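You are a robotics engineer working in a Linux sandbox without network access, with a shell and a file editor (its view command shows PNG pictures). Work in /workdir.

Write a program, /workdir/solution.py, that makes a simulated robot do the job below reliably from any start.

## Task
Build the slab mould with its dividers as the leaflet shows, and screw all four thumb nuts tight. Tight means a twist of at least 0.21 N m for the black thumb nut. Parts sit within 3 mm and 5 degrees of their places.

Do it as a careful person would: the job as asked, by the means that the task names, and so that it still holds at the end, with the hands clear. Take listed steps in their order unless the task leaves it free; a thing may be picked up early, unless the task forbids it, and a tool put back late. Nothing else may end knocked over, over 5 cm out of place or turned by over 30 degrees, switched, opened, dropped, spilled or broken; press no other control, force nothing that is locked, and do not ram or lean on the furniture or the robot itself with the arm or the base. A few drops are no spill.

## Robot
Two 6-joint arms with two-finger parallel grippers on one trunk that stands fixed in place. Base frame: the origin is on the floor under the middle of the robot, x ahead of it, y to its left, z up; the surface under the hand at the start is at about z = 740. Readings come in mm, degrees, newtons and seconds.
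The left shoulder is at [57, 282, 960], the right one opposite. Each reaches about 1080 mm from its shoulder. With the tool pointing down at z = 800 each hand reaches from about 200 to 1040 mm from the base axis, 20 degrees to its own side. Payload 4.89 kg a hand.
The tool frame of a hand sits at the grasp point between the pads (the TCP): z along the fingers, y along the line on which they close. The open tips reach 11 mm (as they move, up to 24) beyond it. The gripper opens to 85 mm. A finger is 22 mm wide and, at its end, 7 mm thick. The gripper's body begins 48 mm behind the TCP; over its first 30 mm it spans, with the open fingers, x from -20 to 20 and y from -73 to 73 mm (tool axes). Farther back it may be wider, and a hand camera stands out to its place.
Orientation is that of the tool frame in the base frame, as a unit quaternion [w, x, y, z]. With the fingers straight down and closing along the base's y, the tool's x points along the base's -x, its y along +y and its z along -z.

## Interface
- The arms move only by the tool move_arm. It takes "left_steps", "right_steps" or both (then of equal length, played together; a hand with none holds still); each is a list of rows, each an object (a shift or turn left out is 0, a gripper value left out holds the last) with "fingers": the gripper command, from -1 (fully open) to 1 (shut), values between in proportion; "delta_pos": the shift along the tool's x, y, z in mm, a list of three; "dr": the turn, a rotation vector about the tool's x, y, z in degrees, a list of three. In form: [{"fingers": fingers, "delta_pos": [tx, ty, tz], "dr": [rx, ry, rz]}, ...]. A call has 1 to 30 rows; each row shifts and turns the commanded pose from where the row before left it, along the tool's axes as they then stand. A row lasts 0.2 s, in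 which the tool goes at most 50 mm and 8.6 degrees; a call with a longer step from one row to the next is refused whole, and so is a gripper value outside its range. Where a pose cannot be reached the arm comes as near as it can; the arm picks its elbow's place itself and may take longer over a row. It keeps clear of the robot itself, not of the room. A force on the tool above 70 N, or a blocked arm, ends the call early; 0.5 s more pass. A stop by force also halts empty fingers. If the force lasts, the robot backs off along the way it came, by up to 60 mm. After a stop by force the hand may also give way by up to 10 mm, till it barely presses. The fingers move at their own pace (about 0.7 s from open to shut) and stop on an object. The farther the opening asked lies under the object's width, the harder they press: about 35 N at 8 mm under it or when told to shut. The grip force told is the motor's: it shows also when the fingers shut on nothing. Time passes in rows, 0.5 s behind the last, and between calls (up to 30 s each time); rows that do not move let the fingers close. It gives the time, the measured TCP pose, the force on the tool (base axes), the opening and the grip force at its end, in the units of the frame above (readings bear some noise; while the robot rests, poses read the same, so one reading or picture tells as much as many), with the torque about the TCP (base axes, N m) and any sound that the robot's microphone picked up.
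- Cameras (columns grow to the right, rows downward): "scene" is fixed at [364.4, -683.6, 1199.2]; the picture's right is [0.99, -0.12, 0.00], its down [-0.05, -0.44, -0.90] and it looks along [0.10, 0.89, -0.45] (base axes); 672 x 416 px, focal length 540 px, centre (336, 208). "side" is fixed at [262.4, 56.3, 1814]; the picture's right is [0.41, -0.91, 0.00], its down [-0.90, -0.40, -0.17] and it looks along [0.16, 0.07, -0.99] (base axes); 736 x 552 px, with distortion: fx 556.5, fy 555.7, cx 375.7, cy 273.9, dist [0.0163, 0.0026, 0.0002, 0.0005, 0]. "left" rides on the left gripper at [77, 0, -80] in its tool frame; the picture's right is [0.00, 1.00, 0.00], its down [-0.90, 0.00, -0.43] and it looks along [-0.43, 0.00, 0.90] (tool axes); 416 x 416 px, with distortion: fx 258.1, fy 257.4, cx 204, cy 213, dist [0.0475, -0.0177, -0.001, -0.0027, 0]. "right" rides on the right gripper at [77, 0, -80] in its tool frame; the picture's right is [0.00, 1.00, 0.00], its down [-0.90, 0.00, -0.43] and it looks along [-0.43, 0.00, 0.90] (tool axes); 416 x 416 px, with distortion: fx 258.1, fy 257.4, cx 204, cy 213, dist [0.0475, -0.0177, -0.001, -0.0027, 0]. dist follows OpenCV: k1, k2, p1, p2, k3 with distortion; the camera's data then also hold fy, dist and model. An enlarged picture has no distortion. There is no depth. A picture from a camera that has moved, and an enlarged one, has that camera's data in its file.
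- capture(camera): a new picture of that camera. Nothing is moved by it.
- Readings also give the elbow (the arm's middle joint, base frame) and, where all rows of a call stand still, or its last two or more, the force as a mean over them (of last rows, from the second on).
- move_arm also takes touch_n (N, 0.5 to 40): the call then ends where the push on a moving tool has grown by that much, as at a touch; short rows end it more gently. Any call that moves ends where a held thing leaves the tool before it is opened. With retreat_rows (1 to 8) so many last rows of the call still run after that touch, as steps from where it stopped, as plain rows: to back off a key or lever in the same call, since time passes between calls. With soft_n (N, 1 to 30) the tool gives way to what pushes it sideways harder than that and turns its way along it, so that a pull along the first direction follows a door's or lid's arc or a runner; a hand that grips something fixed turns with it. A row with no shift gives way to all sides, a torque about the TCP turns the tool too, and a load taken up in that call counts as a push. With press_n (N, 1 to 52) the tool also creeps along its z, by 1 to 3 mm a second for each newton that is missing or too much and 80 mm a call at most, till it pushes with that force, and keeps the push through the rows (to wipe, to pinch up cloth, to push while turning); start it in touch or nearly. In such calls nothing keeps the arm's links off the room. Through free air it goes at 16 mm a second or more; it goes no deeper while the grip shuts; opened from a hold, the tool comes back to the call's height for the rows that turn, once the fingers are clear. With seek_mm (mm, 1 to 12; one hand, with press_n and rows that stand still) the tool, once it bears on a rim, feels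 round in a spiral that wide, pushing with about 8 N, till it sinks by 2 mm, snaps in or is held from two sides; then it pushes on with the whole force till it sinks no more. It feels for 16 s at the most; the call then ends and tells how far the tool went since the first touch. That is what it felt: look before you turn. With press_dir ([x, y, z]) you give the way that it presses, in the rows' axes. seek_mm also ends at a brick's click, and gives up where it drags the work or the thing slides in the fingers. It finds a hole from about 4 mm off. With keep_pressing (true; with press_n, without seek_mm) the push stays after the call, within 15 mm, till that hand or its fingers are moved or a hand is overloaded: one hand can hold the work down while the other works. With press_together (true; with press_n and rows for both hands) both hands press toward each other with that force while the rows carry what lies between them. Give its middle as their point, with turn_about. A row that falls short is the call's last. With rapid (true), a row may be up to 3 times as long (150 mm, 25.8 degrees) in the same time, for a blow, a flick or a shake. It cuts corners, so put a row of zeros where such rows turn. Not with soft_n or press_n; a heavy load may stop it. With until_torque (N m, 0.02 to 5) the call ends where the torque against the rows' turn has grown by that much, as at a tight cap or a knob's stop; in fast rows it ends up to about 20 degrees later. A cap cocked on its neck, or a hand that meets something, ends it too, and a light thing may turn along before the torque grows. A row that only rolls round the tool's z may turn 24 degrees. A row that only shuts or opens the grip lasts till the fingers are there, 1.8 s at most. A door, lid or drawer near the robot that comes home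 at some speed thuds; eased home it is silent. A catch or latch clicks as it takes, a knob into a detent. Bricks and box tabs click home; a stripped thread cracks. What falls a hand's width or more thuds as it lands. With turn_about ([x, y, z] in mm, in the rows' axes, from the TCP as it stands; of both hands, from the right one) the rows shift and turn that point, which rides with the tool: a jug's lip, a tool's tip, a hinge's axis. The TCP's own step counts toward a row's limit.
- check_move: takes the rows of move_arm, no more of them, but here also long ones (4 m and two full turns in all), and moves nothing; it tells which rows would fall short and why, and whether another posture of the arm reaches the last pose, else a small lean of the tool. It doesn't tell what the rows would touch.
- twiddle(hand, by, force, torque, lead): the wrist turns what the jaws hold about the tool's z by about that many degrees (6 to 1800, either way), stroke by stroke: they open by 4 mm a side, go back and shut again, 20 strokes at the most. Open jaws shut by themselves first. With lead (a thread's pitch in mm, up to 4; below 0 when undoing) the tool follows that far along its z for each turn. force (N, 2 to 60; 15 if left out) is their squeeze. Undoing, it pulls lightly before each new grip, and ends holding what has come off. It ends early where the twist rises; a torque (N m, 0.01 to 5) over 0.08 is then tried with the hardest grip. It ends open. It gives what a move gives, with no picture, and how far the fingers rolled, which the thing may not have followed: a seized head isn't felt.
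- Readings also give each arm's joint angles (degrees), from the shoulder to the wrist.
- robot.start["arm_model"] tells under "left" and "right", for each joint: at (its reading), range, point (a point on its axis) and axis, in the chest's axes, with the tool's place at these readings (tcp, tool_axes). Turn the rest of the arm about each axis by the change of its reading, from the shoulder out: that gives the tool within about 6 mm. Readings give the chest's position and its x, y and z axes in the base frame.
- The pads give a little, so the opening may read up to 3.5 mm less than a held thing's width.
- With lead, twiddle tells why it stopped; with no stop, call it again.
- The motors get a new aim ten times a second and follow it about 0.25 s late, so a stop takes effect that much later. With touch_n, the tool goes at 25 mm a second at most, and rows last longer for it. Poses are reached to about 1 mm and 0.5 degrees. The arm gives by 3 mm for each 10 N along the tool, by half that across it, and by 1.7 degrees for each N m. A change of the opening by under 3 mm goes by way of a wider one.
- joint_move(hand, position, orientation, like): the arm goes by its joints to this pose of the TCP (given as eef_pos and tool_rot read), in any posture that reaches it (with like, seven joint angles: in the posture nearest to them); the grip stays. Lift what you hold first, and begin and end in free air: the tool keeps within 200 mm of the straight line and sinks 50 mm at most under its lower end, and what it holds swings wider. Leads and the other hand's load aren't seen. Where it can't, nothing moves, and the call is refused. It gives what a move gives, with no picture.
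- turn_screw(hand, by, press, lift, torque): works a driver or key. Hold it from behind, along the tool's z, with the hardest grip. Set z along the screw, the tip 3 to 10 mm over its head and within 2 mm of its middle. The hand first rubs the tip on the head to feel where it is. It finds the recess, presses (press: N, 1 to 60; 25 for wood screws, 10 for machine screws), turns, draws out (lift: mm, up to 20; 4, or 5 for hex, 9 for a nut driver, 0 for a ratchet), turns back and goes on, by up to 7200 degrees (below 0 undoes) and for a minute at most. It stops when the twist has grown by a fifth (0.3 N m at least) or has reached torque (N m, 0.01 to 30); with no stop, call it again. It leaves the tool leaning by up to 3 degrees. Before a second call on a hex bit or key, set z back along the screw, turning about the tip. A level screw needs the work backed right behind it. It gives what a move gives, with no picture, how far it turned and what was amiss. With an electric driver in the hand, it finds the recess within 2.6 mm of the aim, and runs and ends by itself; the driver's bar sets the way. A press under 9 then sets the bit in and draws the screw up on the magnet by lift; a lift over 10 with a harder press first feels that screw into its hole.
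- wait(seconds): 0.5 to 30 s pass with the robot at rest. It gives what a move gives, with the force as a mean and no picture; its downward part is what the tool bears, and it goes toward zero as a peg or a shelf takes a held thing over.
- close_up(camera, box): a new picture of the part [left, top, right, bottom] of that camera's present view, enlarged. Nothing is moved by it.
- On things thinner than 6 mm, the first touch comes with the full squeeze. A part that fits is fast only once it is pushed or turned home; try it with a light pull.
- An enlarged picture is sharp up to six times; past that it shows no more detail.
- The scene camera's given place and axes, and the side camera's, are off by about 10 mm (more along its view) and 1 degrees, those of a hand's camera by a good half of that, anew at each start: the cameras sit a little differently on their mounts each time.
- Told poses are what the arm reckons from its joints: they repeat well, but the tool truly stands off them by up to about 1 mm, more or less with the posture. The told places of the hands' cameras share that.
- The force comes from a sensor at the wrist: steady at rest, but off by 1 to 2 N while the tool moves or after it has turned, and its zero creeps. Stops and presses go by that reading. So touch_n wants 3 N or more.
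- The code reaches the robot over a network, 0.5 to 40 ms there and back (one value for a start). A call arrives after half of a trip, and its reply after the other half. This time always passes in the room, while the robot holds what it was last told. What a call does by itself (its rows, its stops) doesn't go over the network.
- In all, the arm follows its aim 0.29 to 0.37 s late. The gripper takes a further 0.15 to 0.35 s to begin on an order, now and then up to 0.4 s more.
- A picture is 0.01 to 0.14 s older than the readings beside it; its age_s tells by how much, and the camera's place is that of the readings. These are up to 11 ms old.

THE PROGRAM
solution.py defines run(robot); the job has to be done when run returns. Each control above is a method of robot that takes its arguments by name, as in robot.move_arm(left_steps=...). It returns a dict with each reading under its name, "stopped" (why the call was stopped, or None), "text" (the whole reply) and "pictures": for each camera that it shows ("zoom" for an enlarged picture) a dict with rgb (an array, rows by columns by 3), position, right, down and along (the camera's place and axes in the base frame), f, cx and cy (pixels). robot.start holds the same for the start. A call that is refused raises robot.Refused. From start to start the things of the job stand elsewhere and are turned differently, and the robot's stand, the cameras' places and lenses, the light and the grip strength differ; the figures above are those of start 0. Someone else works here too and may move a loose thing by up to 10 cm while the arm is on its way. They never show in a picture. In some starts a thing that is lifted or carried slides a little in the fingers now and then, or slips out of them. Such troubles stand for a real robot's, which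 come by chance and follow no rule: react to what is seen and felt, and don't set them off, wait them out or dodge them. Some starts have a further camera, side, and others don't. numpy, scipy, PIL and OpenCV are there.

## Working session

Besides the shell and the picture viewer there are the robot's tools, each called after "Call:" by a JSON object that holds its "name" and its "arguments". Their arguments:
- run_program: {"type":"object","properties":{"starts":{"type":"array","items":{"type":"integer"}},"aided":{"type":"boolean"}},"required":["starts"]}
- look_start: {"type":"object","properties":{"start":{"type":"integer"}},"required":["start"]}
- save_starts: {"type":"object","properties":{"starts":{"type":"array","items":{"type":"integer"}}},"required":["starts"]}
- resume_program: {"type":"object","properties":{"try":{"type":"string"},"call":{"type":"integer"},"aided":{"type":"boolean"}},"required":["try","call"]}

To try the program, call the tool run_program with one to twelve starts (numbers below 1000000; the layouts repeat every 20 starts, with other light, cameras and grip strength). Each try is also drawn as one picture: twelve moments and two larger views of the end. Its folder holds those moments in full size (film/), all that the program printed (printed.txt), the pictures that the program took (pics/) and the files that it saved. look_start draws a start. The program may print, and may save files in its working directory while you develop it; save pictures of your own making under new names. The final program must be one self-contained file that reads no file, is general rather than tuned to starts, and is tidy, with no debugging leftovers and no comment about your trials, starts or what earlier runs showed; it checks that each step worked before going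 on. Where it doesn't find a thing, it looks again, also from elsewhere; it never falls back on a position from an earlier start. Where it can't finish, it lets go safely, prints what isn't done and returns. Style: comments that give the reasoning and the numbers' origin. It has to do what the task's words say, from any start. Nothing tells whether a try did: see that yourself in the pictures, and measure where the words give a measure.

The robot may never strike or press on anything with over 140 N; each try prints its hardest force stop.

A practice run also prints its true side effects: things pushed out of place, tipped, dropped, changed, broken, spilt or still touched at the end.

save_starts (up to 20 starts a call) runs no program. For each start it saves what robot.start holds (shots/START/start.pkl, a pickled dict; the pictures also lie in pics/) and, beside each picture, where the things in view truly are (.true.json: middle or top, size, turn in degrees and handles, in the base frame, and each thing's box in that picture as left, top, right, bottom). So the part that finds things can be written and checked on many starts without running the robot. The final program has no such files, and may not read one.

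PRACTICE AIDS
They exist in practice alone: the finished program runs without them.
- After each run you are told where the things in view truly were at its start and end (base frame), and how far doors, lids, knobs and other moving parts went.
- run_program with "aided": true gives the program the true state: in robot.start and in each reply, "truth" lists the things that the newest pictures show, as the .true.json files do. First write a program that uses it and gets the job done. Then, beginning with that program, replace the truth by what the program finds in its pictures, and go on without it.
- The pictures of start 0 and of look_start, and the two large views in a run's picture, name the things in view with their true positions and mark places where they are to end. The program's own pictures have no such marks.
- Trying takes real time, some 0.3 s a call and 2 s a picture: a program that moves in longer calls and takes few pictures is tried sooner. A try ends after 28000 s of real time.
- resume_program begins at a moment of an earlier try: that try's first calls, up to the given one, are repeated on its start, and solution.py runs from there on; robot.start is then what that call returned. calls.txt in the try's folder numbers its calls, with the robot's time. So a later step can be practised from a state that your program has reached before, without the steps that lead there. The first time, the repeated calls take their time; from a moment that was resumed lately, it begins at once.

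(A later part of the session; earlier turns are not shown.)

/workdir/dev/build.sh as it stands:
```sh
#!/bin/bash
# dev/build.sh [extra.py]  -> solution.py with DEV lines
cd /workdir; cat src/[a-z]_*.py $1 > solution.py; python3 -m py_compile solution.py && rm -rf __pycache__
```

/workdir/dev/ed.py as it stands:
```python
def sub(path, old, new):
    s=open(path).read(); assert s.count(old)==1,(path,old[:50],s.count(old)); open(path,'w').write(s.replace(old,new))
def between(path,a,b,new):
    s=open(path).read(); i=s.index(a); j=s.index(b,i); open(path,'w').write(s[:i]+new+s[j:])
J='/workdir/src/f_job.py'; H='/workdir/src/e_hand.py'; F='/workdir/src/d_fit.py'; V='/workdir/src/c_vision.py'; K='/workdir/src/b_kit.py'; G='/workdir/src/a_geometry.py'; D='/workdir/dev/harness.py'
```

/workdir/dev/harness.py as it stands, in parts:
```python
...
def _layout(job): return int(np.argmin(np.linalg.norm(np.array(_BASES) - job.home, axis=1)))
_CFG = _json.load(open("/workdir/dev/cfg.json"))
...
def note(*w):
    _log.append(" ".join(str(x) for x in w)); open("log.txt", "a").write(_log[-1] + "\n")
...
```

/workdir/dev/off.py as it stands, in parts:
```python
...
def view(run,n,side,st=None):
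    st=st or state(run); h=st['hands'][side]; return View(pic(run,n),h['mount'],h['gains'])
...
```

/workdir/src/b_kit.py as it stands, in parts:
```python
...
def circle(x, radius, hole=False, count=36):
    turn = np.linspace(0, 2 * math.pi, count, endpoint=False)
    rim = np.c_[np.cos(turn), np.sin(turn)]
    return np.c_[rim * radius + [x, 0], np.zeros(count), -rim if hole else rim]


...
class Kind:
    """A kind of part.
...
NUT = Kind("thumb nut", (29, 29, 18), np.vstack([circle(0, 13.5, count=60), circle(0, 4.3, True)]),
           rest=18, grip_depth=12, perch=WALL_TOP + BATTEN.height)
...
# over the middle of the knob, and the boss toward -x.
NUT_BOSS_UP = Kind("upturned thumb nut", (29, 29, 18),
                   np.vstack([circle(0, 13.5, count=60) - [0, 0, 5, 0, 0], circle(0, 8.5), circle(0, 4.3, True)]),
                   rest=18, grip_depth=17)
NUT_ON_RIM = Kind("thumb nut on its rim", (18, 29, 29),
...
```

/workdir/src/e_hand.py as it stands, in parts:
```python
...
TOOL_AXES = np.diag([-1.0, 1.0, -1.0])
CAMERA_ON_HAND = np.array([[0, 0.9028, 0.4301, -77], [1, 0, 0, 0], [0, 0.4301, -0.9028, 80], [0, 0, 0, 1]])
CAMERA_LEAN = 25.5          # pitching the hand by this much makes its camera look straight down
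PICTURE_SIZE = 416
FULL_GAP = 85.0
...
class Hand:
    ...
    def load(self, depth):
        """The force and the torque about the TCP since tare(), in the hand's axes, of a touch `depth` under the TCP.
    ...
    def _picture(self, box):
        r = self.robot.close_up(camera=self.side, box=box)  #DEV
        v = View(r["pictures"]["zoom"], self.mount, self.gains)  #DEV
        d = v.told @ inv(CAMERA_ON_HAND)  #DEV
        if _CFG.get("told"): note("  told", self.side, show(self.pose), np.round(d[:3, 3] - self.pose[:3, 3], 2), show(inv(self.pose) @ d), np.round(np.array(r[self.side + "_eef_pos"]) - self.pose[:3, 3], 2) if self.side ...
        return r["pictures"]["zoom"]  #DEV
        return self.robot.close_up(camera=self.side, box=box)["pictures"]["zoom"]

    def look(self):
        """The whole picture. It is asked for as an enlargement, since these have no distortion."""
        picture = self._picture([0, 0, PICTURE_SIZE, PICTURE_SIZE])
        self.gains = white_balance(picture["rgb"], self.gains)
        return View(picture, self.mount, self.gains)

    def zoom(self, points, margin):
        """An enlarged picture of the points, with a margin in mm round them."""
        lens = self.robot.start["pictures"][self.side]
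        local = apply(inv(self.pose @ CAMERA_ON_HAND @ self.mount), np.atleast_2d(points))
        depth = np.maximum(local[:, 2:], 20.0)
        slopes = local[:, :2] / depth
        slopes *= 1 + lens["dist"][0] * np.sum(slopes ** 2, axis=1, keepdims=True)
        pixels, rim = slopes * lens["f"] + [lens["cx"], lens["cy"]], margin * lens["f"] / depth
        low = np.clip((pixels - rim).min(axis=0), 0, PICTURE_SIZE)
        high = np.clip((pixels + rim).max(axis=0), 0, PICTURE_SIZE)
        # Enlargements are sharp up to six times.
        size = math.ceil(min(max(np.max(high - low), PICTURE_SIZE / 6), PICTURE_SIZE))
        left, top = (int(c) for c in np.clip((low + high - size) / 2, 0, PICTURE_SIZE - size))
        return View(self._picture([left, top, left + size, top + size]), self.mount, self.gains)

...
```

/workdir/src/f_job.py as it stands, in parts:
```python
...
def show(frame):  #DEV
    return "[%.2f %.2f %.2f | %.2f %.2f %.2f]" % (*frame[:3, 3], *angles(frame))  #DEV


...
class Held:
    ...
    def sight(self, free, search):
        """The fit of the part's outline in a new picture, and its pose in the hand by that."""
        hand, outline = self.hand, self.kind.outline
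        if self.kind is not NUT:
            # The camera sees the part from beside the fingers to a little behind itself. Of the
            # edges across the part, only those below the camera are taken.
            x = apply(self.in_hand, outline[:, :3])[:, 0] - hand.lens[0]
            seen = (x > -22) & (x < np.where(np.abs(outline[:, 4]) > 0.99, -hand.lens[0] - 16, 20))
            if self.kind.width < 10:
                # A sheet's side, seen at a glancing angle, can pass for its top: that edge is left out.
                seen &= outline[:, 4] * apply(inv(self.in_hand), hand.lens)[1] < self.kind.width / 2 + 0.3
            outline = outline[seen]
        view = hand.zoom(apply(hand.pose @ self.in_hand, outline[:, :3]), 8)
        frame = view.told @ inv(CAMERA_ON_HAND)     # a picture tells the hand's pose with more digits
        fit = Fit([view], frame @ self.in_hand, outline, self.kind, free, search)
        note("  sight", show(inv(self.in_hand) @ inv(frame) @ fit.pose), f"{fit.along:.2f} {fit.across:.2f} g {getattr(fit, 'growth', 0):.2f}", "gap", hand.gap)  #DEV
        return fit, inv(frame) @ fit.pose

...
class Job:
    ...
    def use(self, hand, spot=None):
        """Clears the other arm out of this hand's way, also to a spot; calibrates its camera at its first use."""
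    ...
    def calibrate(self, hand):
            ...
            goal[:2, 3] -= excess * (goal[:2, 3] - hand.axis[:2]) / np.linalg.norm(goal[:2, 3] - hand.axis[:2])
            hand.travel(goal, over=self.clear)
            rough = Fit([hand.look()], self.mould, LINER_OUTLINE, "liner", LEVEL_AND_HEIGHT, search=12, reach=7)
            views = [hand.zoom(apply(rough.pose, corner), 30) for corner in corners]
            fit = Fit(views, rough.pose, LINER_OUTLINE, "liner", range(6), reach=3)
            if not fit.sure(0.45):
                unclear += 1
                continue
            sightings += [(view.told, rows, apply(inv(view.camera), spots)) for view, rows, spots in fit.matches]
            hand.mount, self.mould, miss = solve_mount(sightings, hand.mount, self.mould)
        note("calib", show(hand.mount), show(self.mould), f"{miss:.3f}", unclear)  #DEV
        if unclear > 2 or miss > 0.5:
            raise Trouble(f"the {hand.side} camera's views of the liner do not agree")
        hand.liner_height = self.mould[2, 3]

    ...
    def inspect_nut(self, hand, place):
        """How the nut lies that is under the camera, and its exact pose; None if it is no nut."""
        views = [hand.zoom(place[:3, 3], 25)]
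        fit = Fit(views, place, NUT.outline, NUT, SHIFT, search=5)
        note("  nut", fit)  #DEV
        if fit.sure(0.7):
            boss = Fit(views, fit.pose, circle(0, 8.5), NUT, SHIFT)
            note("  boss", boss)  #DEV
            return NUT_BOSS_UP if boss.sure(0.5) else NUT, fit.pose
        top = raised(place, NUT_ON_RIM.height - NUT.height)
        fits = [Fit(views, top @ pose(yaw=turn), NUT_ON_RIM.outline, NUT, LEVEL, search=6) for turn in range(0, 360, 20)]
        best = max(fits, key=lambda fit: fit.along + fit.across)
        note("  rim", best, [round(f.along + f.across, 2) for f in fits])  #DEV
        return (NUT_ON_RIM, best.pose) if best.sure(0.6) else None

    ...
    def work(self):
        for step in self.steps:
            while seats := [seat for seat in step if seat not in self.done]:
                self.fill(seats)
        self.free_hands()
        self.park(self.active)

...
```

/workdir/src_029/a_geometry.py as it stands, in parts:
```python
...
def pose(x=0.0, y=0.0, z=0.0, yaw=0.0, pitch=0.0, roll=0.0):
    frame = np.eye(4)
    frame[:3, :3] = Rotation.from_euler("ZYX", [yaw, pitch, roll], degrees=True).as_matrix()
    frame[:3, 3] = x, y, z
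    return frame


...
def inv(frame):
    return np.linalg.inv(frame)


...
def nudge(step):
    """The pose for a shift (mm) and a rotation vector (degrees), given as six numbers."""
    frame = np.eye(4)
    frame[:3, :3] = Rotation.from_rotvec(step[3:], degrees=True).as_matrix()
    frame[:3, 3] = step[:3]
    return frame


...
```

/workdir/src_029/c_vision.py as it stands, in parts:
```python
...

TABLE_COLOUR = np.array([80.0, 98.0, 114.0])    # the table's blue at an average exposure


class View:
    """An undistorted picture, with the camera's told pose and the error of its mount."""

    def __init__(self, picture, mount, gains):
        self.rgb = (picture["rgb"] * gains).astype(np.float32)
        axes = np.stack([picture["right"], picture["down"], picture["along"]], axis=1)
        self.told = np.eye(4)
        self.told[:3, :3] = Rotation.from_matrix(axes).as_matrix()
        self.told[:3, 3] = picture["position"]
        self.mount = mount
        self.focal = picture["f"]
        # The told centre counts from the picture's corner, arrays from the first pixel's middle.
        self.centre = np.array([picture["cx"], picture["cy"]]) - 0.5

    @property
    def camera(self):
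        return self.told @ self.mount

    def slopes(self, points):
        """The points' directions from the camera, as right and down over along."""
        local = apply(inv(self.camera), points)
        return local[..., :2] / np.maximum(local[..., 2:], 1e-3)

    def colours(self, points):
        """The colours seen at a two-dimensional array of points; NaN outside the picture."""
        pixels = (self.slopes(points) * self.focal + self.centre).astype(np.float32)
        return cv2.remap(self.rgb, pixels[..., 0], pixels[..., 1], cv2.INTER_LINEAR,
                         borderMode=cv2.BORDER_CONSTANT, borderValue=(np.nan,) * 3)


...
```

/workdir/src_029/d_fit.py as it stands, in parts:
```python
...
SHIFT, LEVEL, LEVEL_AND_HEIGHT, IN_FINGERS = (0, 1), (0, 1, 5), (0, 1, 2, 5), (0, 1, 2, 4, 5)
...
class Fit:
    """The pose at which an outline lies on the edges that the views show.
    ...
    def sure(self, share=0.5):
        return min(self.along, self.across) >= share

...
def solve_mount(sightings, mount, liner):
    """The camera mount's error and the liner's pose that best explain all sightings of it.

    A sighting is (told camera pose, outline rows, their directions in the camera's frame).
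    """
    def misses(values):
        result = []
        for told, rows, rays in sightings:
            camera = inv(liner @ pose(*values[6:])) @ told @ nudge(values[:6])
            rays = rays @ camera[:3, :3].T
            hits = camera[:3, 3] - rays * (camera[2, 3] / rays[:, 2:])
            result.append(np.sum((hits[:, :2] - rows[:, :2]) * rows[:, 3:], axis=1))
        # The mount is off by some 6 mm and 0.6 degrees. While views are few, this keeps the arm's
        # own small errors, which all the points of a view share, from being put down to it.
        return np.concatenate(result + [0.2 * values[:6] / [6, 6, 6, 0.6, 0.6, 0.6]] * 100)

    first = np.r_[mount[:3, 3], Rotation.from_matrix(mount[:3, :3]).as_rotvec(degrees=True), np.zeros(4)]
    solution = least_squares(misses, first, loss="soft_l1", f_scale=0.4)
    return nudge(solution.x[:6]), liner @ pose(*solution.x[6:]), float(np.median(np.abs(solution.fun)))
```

```bash
cd /workdir && cat dev/t_calib.py; for s in 5 7 54; do grep "told" runs/032_start$s/log.txt | awk 'NR%5==0' | head -20 | cut -c1-130; echo; done; head -12 runs/032_start6/calls.txt | cut -c1-250
```

```text
import sys,glob,json,re
sys.path.insert(0,'/workdir/dev')
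src=''.join(open('/workdir/src/'+f).read() for f in ('a_geometry.py','b_kit.py','c_vision.py','d_fit.py','e_hand.py','f_job.py'))
exec(src)
from PIL import Image
def pics(run):
    for p in sorted(glob.glob(run+'/pics/*_zoom.png'),key=lambda p:int(re.search(r'(\d+)_zoom',p).group(1))):
        d=json.load(open(p[:-3]+'json')); d['rgb']=np.array(Image.open(p).convert('RGB')); d['path']=p; yield d
if __name__=='__main__':
    it=pics(sys.argv[1]); p=next(it); g=white_balance(p['rgb'],np.ones(3)); mount=np.eye(4)
    v=View(p,mount,g); guess=Plan([v],757,MAP_LOW,MAP_HIGH,2.0).liner()
    mould=Fit([v],guess,LINER_OUTLINE,"liner",LEVEL,search=8,reach=5).pose
    S=[]
    for k in range(10):
        p=next(it); g=white_balance(p['rgb'],g)
        rough=Fit([View(p,mount,g)],mould,LINER_OUTLINE,"liner",LEVEL_AND_HEIGHT,search=12,reach=7)
        views=[View(next(it),mount,g) for _ in range(4)]
        fit=Fit(views,rough.pose,LINER_OUTLINE,"liner",range(6),reach=3)
        for view,rows,spots in fit.matches: S.append((view.told,rows,apply(inv(view.camera),spots)))
        print(k,p['path'][-12:],'rough',show(inv(mould)@rough.pose),'%.2f %.2f'%(rough.along,rough.across),'fit',show(inv(rough.pose)@fit.pose),'%.2f %.2f'%(fit.along,fit.across),[len(r) for _,r,_ in fit.matches])
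        mount,mould,miss=solve_mount(S,mount,mould)
        print('    ',show(mount),show(mould),round(miss,3))
  told right [570.60 136.70 1077.10 | -6.07 0.01 0.11] [-0.38 -0.67  0.56] [-0.31 -0.71 0.56 | -0.10 0.03 -0.03] 
  told right [609.20 132.50 905.40 | -6.07 0.01 0.11] [ 0.01 -0.15  0.45] [0.03 -0.15 0.45 | -0.09 0.03 -0.03] 
  told right [536.60 141.60 956.30 | -6.05 -19.94 0.02] [-0.47 -0.53  0.4 ] [-0.25 -0.57 0.52 | 0.00 0.09 -0.04] 
  told right [610.50 133.90 934.80 | 23.73 9.88 -0.15] [-0.13 -0.47  0.36] [-0.36 -0.38 0.30 | -0.02 0.02 0.12] 
  told right [600.00 144.50 914.20 | 73.74 -0.16 0.02] [-0.14 -0.33  0.62] [-0.35 0.04 0.62 | 0.03 0.07 0.05] 
  told right [589.60 109.20 1064.30 | 73.74 -0.16 0.02] [-0.33 -0.43  0.61] [-0.51 0.20 0.61 | 0.02 0.08 0.05] 
  told right [578.10 170.10 970.70 | -6.03 13.80 -0.15] [-0.29 -0.27  0.41] [-0.35 -0.30 0.33 | -0.04 0.04 0.10] 
  told right [623.30 12.00 970.50 | -6.03 13.80 -0.15] [-0.62 -0.18  0.39] [-0.67 -0.24 0.24 | -0.05 0.05 0.09] 
  told right [593.90 164.30 1064.60 | -86.11 0.17 -0.16] [-0.59 -0.59  0.46] [0.55 -0.63 0.46 | -0.06 0.09 -0.07] 
  told right [596.40 127.40 913.90 | -86.19 -0.01 0.16] [-0.26 -0.46  0.74] [0.44 -0.29 0.74 | -0.03 -0.02 -0.12] 
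  told left [577.40 139.00 1078.40 | -6.54 0.22 -0.13] [ 0.43 -0.74 -0.74] [0.51 -0.68 -0.74 | 0.01 0.04 0.03] 
  told left [622.20 134.90 889.90 | -6.54 0.22 -0.13] [-0.19 -0.66 -0.46] [-0.12 -0.67 -0.46 | -0.01 0.05 0.05] 
  told left [548.90 145.50 940.50 | -6.47 -19.86 -0.26] [-0.08 -0.57 -0.79] [-0.28 -0.57 -0.74 | -0.04 0.01 0.06] 
  told left [633.60 155.00 917.10 | 23.40 9.92 0.18] [-0.16 -0.67 -0.53] [-0.31 -0.56 -0.59 | -0.04 0.06 0.10] 
  told left [599.70 156.70 899.60 | 73.42 -0.09 -0.07] [ 0.18 -0.06 -0.64] [-0.01 -0.19 -0.64 | -0.05 -0.03 0.07] 
  told left [589.30 121.90 1049.80 | 73.42 -0.09 -0.07] [-0.17 -0.35 -0.54] [-0.38 0.06 -0.54 | -0.02 -0.03 0.08] 
  told left [658.00 253.20 953.30 | -6.45 14.04 0.13] [ 0.02 -0.69 -0.5 ] [0.22 -0.68 -0.46 | -0.10 0.01 -0.01] 
  told left [630.10 14.50 952.70 | -6.45 14.04 0.13] [ 0.03 -0.45 -0.3 ] [0.15 -0.45 -0.27 | -0.09 0.01 -0.00] 
  told left [599.10 152.60 1049.50 | -86.44 0.08 -0.08] [-0.25 -0.53 -0.52] [0.51 -0.28 -0.52 | -0.02 0.08 -0.06] 
  told left [600.80 115.40 899.40 | -86.44 0.08 -0.08] [-0.24 -0.25 -0.41] [0.23 -0.25 -0.41 | -0.02 0.07 -0.06] 

  told right [441.60 132.50 1077.10 | 6.19 0.11 0.12] [-0.11  0.71  0.19] [-0.03 0.72 0.19 | 0.12 0.05 0.00] 
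  told right [488.30 135.70 902.50 | 6.19 0.11 0.12] [-0.19  0.62  0.5 ] [-0.12 0.64 0.50 | 0.13 0.04 0.00] 
  told right [417.70 128.70 954.50 | 6.34 -20.06 -0.31] [0.1  0.86 0.59] [0.39 0.84 0.50 | 0.08 0.10 0.05] 
  told right [500.90 157.80 931.40 | 36.41 9.87 0.11] [-0.23  0.31  0.82] [-0.14 0.39 0.80 | 0.03 0.06 -0.06] 
  told right [469.40 148.90 913.00 | 86.27 0.08 -0.08] [-0.47  0.74  0.51] [0.71 0.52 0.51 | 0.08 0.06 0.05] 
  told right [466.40 112.20 1063.90 | 86.27 0.08 -0.08] [-0.34  0.83  0.3 ] [0.81 0.39 0.30 | 0.08 0.07 0.03] 
  told right [487.50 234.70 967.70 | 6.25 14.15 0.08] [-0.27  0.54  0.7 ] [-0.37 0.57 0.63 | 0.09 -0.10 -0.08] 
  told right [529.40 21.40 968.30 | 6.35 14.04 -0.03] [-0.13  0.73  0.42] [-0.15 0.74 0.40 | -0.00 -0.01 0.04] 
  told right [468.00 152.90 1063.90 | -73.74 -0.23 -0.11] [-0.02  0.46  0.64] [-0.44 0.11 0.65 | 0.14 0.05 0.02] 
  told right [478.30 117.30 914.20 | -73.74 -0.23 -0.11] [-0.19  0.24  0.36] [-0.29 -0.12 0.36 | 0.15 0.04 0.02] 
  told left [452.20 124.50 1077.70 | 6.65 -0.11 -0.12] [-0.18  0.77 -0.38] [-0.09 0.79 -0.38 | 0.05 0.02 -0.04] 
  told left [496.50 131.70 894.40 | 6.65 -0.11 -0.12] [-0.28  0.46 -0.48] [-0.22 0.49 -0.48 | 0.02 0.02 -0.02] 
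  told left [424.00 124.00 944.80 | 6.62 -19.86 0.12] [-0.36  0.38 -0.04] [-0.31 0.42 0.07 | 0.02 -0.03 -0.06] 
  told left [504.10 154.90 921.30 | 36.73 10.02 -0.30] [-0.26  0.33 -0.42] [0.06 0.42 -0.41 | 0.04 -0.05 -0.05] 
  told left [472.30 154.00 904.00 | 86.44 -0.08 -0.08] [-0.13  0.31 -0.54] [0.30 0.15 -0.54 | 0.03 -0.03 -0.01] 
  told left [469.90 117.40 1054.10 | 86.44 -0.08 -0.08] [-0.39  0.39 -0.46] [0.37 0.41 -0.46 | 0.07 -0.02 0.00] 
  told left [505.80 254.90 956.50 | 6.57 13.82 -0.13] [-0.12  0.59 -0.43] [0.05 0.60 -0.43 | 0.05 -0.04 0.01] 
  told left [534.20 16.00 956.60 | 6.57 13.82 -0.13] [-0.55  0.52 -0.55] [-0.34 0.58 -0.65 | 0.07 -0.03 0.03] 
  told left [463.80 143.50 1053.50 | -73.17 -0.07 -0.09] [-0.25  0.33 -0.38] [-0.39 -0.14 -0.38 | 0.02 -0.02 -0.06] 
  told left [474.60 107.60 904.00 | -73.17 -0.07 -0.09] [-0.1   0.64 -0.18] [-0.64 0.09 -0.18 | 0.03 -0.02 -0.04] 

  told right [467.00 133.70 1077.20 | 0.23 0.23 0.00] [0.07 0.58 0.57] [0.07 0.58 0.57 | -0.03 -0.13 0.01] 
  told right [512.60 133.10 890.00 | 0.23 0.23 0.00] [-0.05  0.5   0.46] [-0.05 0.50 0.46 | -0.02 -0.12 0.01] 
  told right [439.00 132.60 940.50 | 0.20 -20.17 0.20] [0.17 0.58 0.59] [0.36 0.58 0.49 | 0.02 -0.13 0.02] 
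  told right [519.70 158.00 915.30 | 30.04 10.05 0.20] [0.49 0.23 0.93] [0.37 -0.04 1.01 | -0.10 -0.12 -0.05] 
  told right [486.00 165.50 899.80 | 80.34 -0.01 -0.16] [-0.1   0.46  0.53] [0.43 0.18 0.53 | -0.09 -0.01 -0.10] 
  told right [478.80 128.70 1049.60 | 80.34 -0.01 -0.16] [-0.04  0.59  0.66] [0.57 0.14 0.66 | -0.07 -0.03 -0.08] 
  told right [512.40 220.90 950.60 | 0.25 14.25 0.15] [0.25 0.56 0.74] [0.06 0.56 0.78 | -0.08 -0.24 -0.06] 
  told right [535.50 12.80 950.90 | 0.25 14.25 0.15] [-0.26  0.77  0.74] [-0.43 0.77 0.65 | -0.06 -0.24 -0.06] 
  told right [474.20 139.70 1049.50 | -79.77 -0.10 0.23] [0.01 0.28 0.61] [-0.27 0.07 0.61 | -0.07 0.02 0.07] 
  told right [481.20 103.90 899.40 | -79.77 -0.10 0.23] [-0.11  0.47  0.81] [-0.48 -0.02 0.81 | -0.07 0.02 0.05] 
  told left [451.00 134.10 1077.40 | 0.34 -0.11 -0.11] [ 0.43  0.5  -0.28] [0.43 0.50 -0.28 | -0.06 -0.12 0.06] 
  told left [498.60 134.10 899.00 | 0.34 -0.11 -0.11] [ 0.02  0.27 -0.09] [0.02 0.27 -0.09 | -0.06 -0.12 0.04] 
  told left [426.70 134.30 950.20 | 0.26 -20.04 -0.16] [ 0.01  0.83 -0.15] [-0.04 0.83 -0.15 | -0.02 -0.07 0.02] 
  told left [510.90 155.10 926.70 | 30.26 10.17 -0.22] [ 0.11  0.47 -0.31] [0.38 0.35 -0.25 | -0.02 -0.21 0.01] 
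  told left [481.60 155.60 909.30 | 80.34 -0.01 -0.16] [ 0.12  0.6  -0.02] [0.61 -0.01 -0.02 | -0.04 -0.04 -0.15] 
  told left [475.10 117.90 1059.50 | 80.34 -0.01 -0.16] [-0.2   0.52 -0.21] [0.47 0.28 -0.21 | -0.03 -0.05 -0.15] 
  told left [524.80 254.70 963.80 | 0.25 14.14 0.15] [ 0.11  0.73 -0.42] [0.21 0.73 -0.38 | 0.06 -0.17 -0.07] 
  told left [526.80 15.20 963.00 | 0.25 14.14 0.15] [-0.01  0.44 -0.13] [0.02 0.44 -0.13 | 0.07 -0.15 -0.07] 
  told left [473.10 152.90 1059.90 | -79.61 0.16 0.01] [ 0.13  0.07 -0.38] [-0.05 0.14 -0.38 | 0.01 -0.10 0.09] 
  told left [479.60 116.30 909.90 | -79.61 0.16 0.01] [ 0.06  0.44 -0.34] [-0.42 0.14 -0.34 | 0.00 -0.13 0.12] 

1 3.4 s move_arm
2 6.9 s move_arm
3 7.0 s close_up
4 10.2 s move_arm
5 10.3 s close_up
6 10.6 s close_up
7 10.7 s close_up
8 10.7 s close_up
9 10.8 s close_up
10 13.8 s move_arm
11 13.8 s close_up
12 14.3 s close_up
```

```bash
cd /workdir && ls shots | wc -l; cat > dev/t_cam.py <<'EOF'
import pickle,glob
src=''.join(open('/workdir/src/'+f).read() for f in ('a_geometry.py','b_kit.py','c_vision.py','d_fit.py','e_hand.py','f_job.py'))
exec(src)
class R: pass
for f in sorted(glob.glob('/workdir/shots/*/start.pkl'),key=lambda f:int(f.split('/')[-2].replace('start',''))):
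    r=R(); r.start=pickle.load(open(f,'rb')); o=[]
    for s in('left','right'):
        h=Hand(r,s); p=r.start['pictures'][s]; v=View(p,np.eye(4),np.ones(3))
        o.append(show(inv(h.pose)@v.told@inv(CAMERA_ON_HAND))+" f %.0f %s"%(p['f'],p['rgb'].shape[:2]))
    print(f.split('/')[-2],*o)
EOF
python3 dev/t_cam.py
```

```text
27
0 [-0.34 0.20 -0.43 | 0.08 0.03 0.14] f 258 (416, 416) [-0.30 0.26 0.30 | 0.02 -0.00 0.10] f 258 (416, 416)
1 [0.79 0.05 -0.31 | 0.04 -0.07 -0.07] f 258 (416, 416) [0.66 -0.21 0.86 | -0.04 -0.04 -0.05] f 258 (416, 416)
2 [-0.15 0.47 -0.45 | -0.03 -0.15 0.00] f 258 (416, 416) [0.08 0.42 0.97 | -0.06 -0.13 0.01] f 258 (416, 416)
3 [-0.18 -0.17 -0.38 | -0.05 0.03 -0.00] f 258 (416, 416) [-0.27 0.02 0.23 | -0.07 0.02 0.01] f 258 (416, 416)
4 [0.30 0.35 -0.40 | -0.01 -0.00 -0.03] f 258 (416, 416) [0.80 -0.14 0.30 | -0.00 -0.00 -0.06] f 258 (416, 416)
5 [-0.08 -0.32 -0.47 | -0.04 0.06 0.02] f 258 (416, 416) [-0.46 -0.49 0.64 | -0.08 0.04 0.01] f 258 (416, 416)
6 [-2.77 -0.62 -1.97 | 0.08 -0.10 -0.09] f 258 (416, 416) [0.42 -0.39 0.32 | 0.06 -0.08 -0.12] f 258 (416, 416)
7 [-0.19 0.54 -0.49 | 0.07 -0.01 -0.04] f 258 (416, 416) [0.08 0.98 0.78 | 0.09 -0.02 -0.03] f 258 (416, 416)
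8 [-0.44 -0.36 -0.34 | 0.09 -0.08 -0.13] f 258 (416, 416) [-0.73 0.17 0.47 | 0.07 0.02 -0.09] f 258 (416, 416)
9 [0.09 -0.43 -0.41 | 0.01 0.05 -0.07] f 258 (416, 416) [-0.07 -0.47 0.83 | 0.05 -0.02 -0.03] f 258 (416, 416)
10 [-0.14 -0.46 -0.64 | -0.05 -0.12 -0.03] f 258 (416, 416) [-0.48 -0.59 1.12 | -0.01 -0.08 -0.02] f 258 (416, 416)
11 [0.28 0.35 -0.32 | -0.06 0.06 0.02] f 258 (416, 416) [0.60 0.38 0.59 | -0.18 -0.07 0.01] f 258 (416, 416)
12 [0.67 0.01 -0.44 | -0.05 -0.01 -0.02] f 258 (416, 416) [0.66 -0.31 0.66 | -0.01 -0.05 -0.00] f 258 (416, 416)
13 [-0.45 0.01 -0.25 | -0.06 -0.11 -0.00] f 258 (416, 416) [-0.36 0.11 0.43 | -0.09 -0.06 -0.06] f 258 (416, 416)
14 [0.08 0.36 -0.62 | -0.01 0.01 0.01] f 258 (416, 416) [0.23 0.30 0.43 | 0.06 0.09 0.02] f 258 (416, 416)
15 [0.50 0.33 -0.80 | -0.07 0.04 0.02] f 258 (416, 416) [0.49 0.18 0.59 | 0.03 0.01 0.03] f 258 (416, 416)
16 [-0.42 0.47 -0.92 | -0.03 -0.06 0.08] f 258 (416, 416) [-0.11 0.35 0.59 | -0.07 -0.02 -0.05] f 258 (416, 416)
17 [0.44 0.14 -0.46 | 0.00 0.08 -0.05] f 258 (416, 416) [0.55 -0.02 0.46 | -0.04 0.03 -0.05] f 258 (416, 416)
18 [-0.27 -0.57 -0.17 | -0.06 -0.09 0.01] f 258 (416, 416) [-0.34 -0.44 0.76 | -0.10 -0.05 -0.01] f 258 (416, 416)
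19 [0.38 -0.53 -0.22 | 0.01 -0.06 0.03] f 258 (416, 416) [0.36 -0.60 0.76 | -0.07 -0.00 0.10] f 258 (416, 416)
26 [-0.30 0.46 -0.69 | 0.02 0.07 0.03] f 258 (416, 416) [-0.48 0.38 0.33 | 0.05 0.13 0.01] f 258 (416, 416)
27 [0.92 -0.19 -0.39 | 0.12 -0.04 0.08] f 258 (416, 416) [0.48 -0.57 0.68 | 0.13 -0.06 0.04] f 258 (416, 416)
39 [0.64 -0.06 -0.54 | 0.14 0.07 0.03] f 258 (416, 416) [0.67 0.21 0.58 | 0.12 0.02 0.04] f 258 (416, 416)
44 [-0.15 -0.49 -0.55 | -0.01 -0.04 -0.13] f 258 (416, 416) [-1.39 -0.83 -0.09 | 0.03 -0.01 -0.13] f 258 (416, 416)
46 [-0.22 0.31 -0.12 | 0.04 -0.06 -0.03] f 258 (416, 416) [0.06 0.32 0.37 | 0.03 -0.01 -0.05] f 258 (416, 416)
54 [0.46 0.30 -0.34 | -0.00 -0.12 -0.00] f 258 (416, 416) [-0.07 0.73 0.53 | -0.06 -0.10 0.06] f 258 (416, 416)
65 [-0.62 0.14 -0.52 | -0.02 0.01 0.04] f 258 (416, 416) [0.57 0.36 -1.53 | 0.01 0.02 0.03] f 258 (416, 416)
```

```bash
cd /workdir && cp -r src src_032 && cat > /tmp/e1.py <<'EOF'
exec(open('/workdir/dev/ed.py').read())
sub(V,'''TABLE_COLOUR = np.array([80.0, 98.0, 114.0])    # the table's blue at an average exposure
''','''TABLE_COLOUR = np.array([80.0, 98.0, 114.0])    # the table's blue at an average exposure
# A hand camera's told place and its axes (right, down, along), in the frame that class Hand uses.
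CAMERA_ON_HAND = np.array([[0, 0.9028, 0.4301, -77], [1, 0, 0, 0], [0, 0.4301, -0.9028, 80], [0, 0, 0, 1]])
''')
between(V,'class View:','    def slopes','''class View:
    """An undistorted picture, with the pose of the hand that took it and the error of its camera's mount."""

    def __init__(self, picture, tcp, mount, gains):
        self.rgb = (picture["rgb"] * gains).astype(np.float32)
        # A picture tells the hand's turn with more digits than the readings do. The hand's place
        # is taken from the readings, since it is steered by those.
        axes = np.stack([picture["right"], picture["down"], picture["along"]], axis=1)
        self.hand = pose(*tcp)
        self.hand[:3, :3] = Rotation.from_matrix(axes @ CAMERA_ON_HAND[:3, :3].T).as_matrix()
        self.camera = self.hand @ CAMERA_ON_HAND @ mount
        self.focal = picture["f"]
        # The told centre counts from the picture's corner, arrays from the first pixel's middle.
        self.centre = np.array([picture["cx"], picture["cy"]]) - 0.5

''')
sub(H,'''CAMERA_ON_HAND = np.array([[0, 0.9028, 0.4301, -77], [1, 0, 0, 0], [0, 0.4301, -0.9028, 80], [0, 0, 0, 1]])
CAMERA_LEAN = 25.5          # pitching the hand by this much makes its camera look straight down
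''','')
between(H,'        r = self.robot.close_up(camera=self.side, box=box)  #DEV','        return self.robot.close_up(camera=self.side, box=box)["pictures"]','')
sub(H,'return View(picture, self.mount, self.gains)','return View(picture, self.pose[:3, 3], self.mount, self.gains)')
sub(H,'return View(self._picture([left, top, left + size, top + size]), self.mount, self.gains)','return View(self._picture([left, top, left + size, top + size]), self.pose[:3, 3], self.mount, self.gains)')
sub(F,"A sighting is (told camera pose, outline rows","A sighting is (the hand's pose, outline rows")
sub(F,'''        for told, rows, rays in sightings:
            camera = inv(liner @ pose(*values[6:])) @ told @ nudge(values[:6])''','''        for hand, rows, rays in sightings:
            camera = inv(liner @ pose(*values[6:])) @ hand @ CAMERA_ON_HAND @ nudge(values[:6])''')
sub(J,'''        frame = view.told @ inv(CAMERA_ON_HAND)     # a picture tells the hand's pose with more digits
        fit = Fit([view], frame @ self.in_hand, outline, self.kind, free, search)
        note("  sight", show(inv(self.in_hand) @ inv(frame) @ fit.pose)''','''        fit = Fit([view], view.hand @ self.in_hand, outline, self.kind, free, search)
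        note("  sight", show(inv(self.in_hand) @ inv(view.hand) @ fit.pose)''')
sub(J,'return fit, inv(frame) @ fit.pose','return fit, inv(view.hand) @ fit.pose')
sub(J,'sightings += [(view.told, rows,','sightings += [(view.hand, rows,')
sub(J,'''        if fit.sure(0.7):
            boss = Fit(views, fit.pose, circle(0, 8.5), NUT, SHIFT)
            note("  boss", boss)  #DEV
            return NUT_BOSS_UP if boss.sure(0.5) else NUT, fit.pose''','''        if fit.sure(0.6):
            # The knob's back is plain; the boss shows as a ring, on the half that casts a shadow.
            boss = Fit(views, fit.pose, circle(0, BOSS_RADIUS), NUT, SHIFT)
            note("  boss", boss)  #DEV
            return NUT_BOSS_UP if boss.along + boss.across > 0.6 else NUT, fit.pose''')
sub(K,'''NUT_BOSS_UP = Kind("upturned thumb nut", (29, 29, 18),
                   np.vstack([circle(0, 13.5, count=60) - [0, 0, 5, 0, 0], circle(0, 8.5), circle(0, 4.3, True)]),
                   rest=18, grip_depth=17)''','''NUT_BOSS_UP = Kind("upturned thumb nut", (29, 29, 18), circle(0, 9), rest=18, grip_depth=17)''')
sub(J,'circle(0, BOSS_RADIUS)','NUT_BOSS_UP.outline')
EOF
python3 /tmp/e1.py && grep -n "told\|CAMERA_LEAN" src/*.py dev/harness.py; grep -n "calib" runs/029_start{30,41,54,60}/log.txt runs/032*/log.txt
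```

```text
src/c_vision.py:4:# A hand camera's told place and its axes (right, down, along), in the frame that class Hand uses.
src/c_vision.py:20:        # The told centre counts from the picture's corner, arrays from the first pixel's middle.
src/d_fit.py:38:            # A chamfer is lit otherwise than the top, so its foot is told by the hue alone.
src/d_fit.py:138:    The tip is a mirror, of any grey. It is told by being a flat of one colour, 6 mm across,
src/e_hand.py:74:        """Fingers that are told to shut close up when the part leaves them."""
runs/029_start30/log.txt:2:calib [2.91 2.93 0.20 | -0.13 0.12 -0.51] [590.12 180.54 756.64 | 94.65 0.00 0.00] 0.097 0
runs/029_start30/log.txt:4:calib [9.78 -0.20 5.27 | 0.34 -0.14 0.26] [589.22 181.58 758.15 | 94.74 0.00 0.00] 0.077 0
runs/029_start41/log.txt:2:calib [4.88 0.73 11.30 | 0.53 0.13 -0.40] [614.12 119.56 757.46 | 93.55 0.00 0.00] 0.077 0
runs/029_start41/log.txt:4:calib [7.00 -3.75 -13.50 | -0.06 0.40 0.07] [614.34 119.04 758.20 | 93.53 0.00 0.00] 0.105 0
runs/029_start54/log.txt:2:calib [1.06 -1.59 1.77 | -0.30 0.27 -0.56] [476.65 135.88 757.09 | 90.70 0.00 0.00] 0.092 0
runs/029_start54/log.txt:4:calib [2.19 -7.35 -12.46 | -0.49 -0.11 -0.03] [477.66 135.24 757.56 | 90.67 0.00 0.00] 0.145 0
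runs/029_start60/log.txt:2:calib [1.99 0.37 -1.39 | -0.55 0.09 0.10] [526.99 163.88 757.27 | 88.73 0.00 0.00] 0.090 0
runs/029_start60/log.txt:4:calib [-5.55 -1.86 -2.58 | -0.21 -1.12 -0.08] [526.62 162.77 758.01 | 88.63 0.00 0.00] 0.117 0
runs/032_start5/log.txt:53:calib [0.59 6.55 11.07 | 0.29 0.27 0.56] [596.83 136.21 757.66 | 83.64 0.00 0.00] 0.095 0
runs/032_start5/log.txt:106:calib [-2.93 1.92 -7.32 | -0.15 0.58 0.51] [596.78 136.49 756.40 | 83.76 0.00 0.00] 0.071 0
runs/032_start54/log.txt:53:calib [2.29 -6.99 -12.64 | -0.41 -0.15 0.03] [477.70 135.14 757.81 | 90.58 0.00 0.00] 0.097 0
runs/032_start54/log.txt:106:calib [1.19 -1.32 1.71 | -0.31 0.21 -0.51] [476.63 135.82 757.27 | 90.69 0.00 0.00] 0.071 0
runs/032_start6/log.txt:53:calib [-0.16 -0.90 1.48 | 0.16 0.37 0.14] [535.59 28.17 758.24 | 82.92 0.00 0.00] 0.090 0
runs/032_start6/log.txt:107:calib [6.80 10.71 -3.64 | -0.21 -0.39 0.33] [535.40 29.10 756.99 | 82.99 0.00 0.00] 0.097 0
runs/032_start7/log.txt:53:calib [-3.21 -0.08 5.69 | -0.40 0.27 -0.62] [470.90 132.02 758.21 | 96.73 0.00 0.00] 0.107 0
runs/032_start7/log.txt:106:calib [1.52 -2.56 -3.98 | -0.01 0.22 0.22] [468.94 131.23 756.79 | 96.74 0.00 0.00] 0.075 0
```

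```bash
cd /workdir && cat > dev/x_mix.py <<'EOF'
job.use(job.right)
if _layout(job) in (6,7,14,5):
    _CFG["cap"]=900
    exec(open("/workdir/dev/x_nut3.py").read(),globals())
else:
    _CFG["cap"]=620
    job.steps=job.steps[5:]
    _tw=Hand.twiddle
    def tw(self,by,torque):
        r=_tw(self,170,torque); note("  (short twiddle)",r); return 2100,True
    Hand.twiddle=tw
    job.work()
EOF
echo '{"exec":"/workdir/dev/x_mix.py"}' > dev/cfg.json; dev/build.sh dev/harness.py
```

```text
(no output)
```

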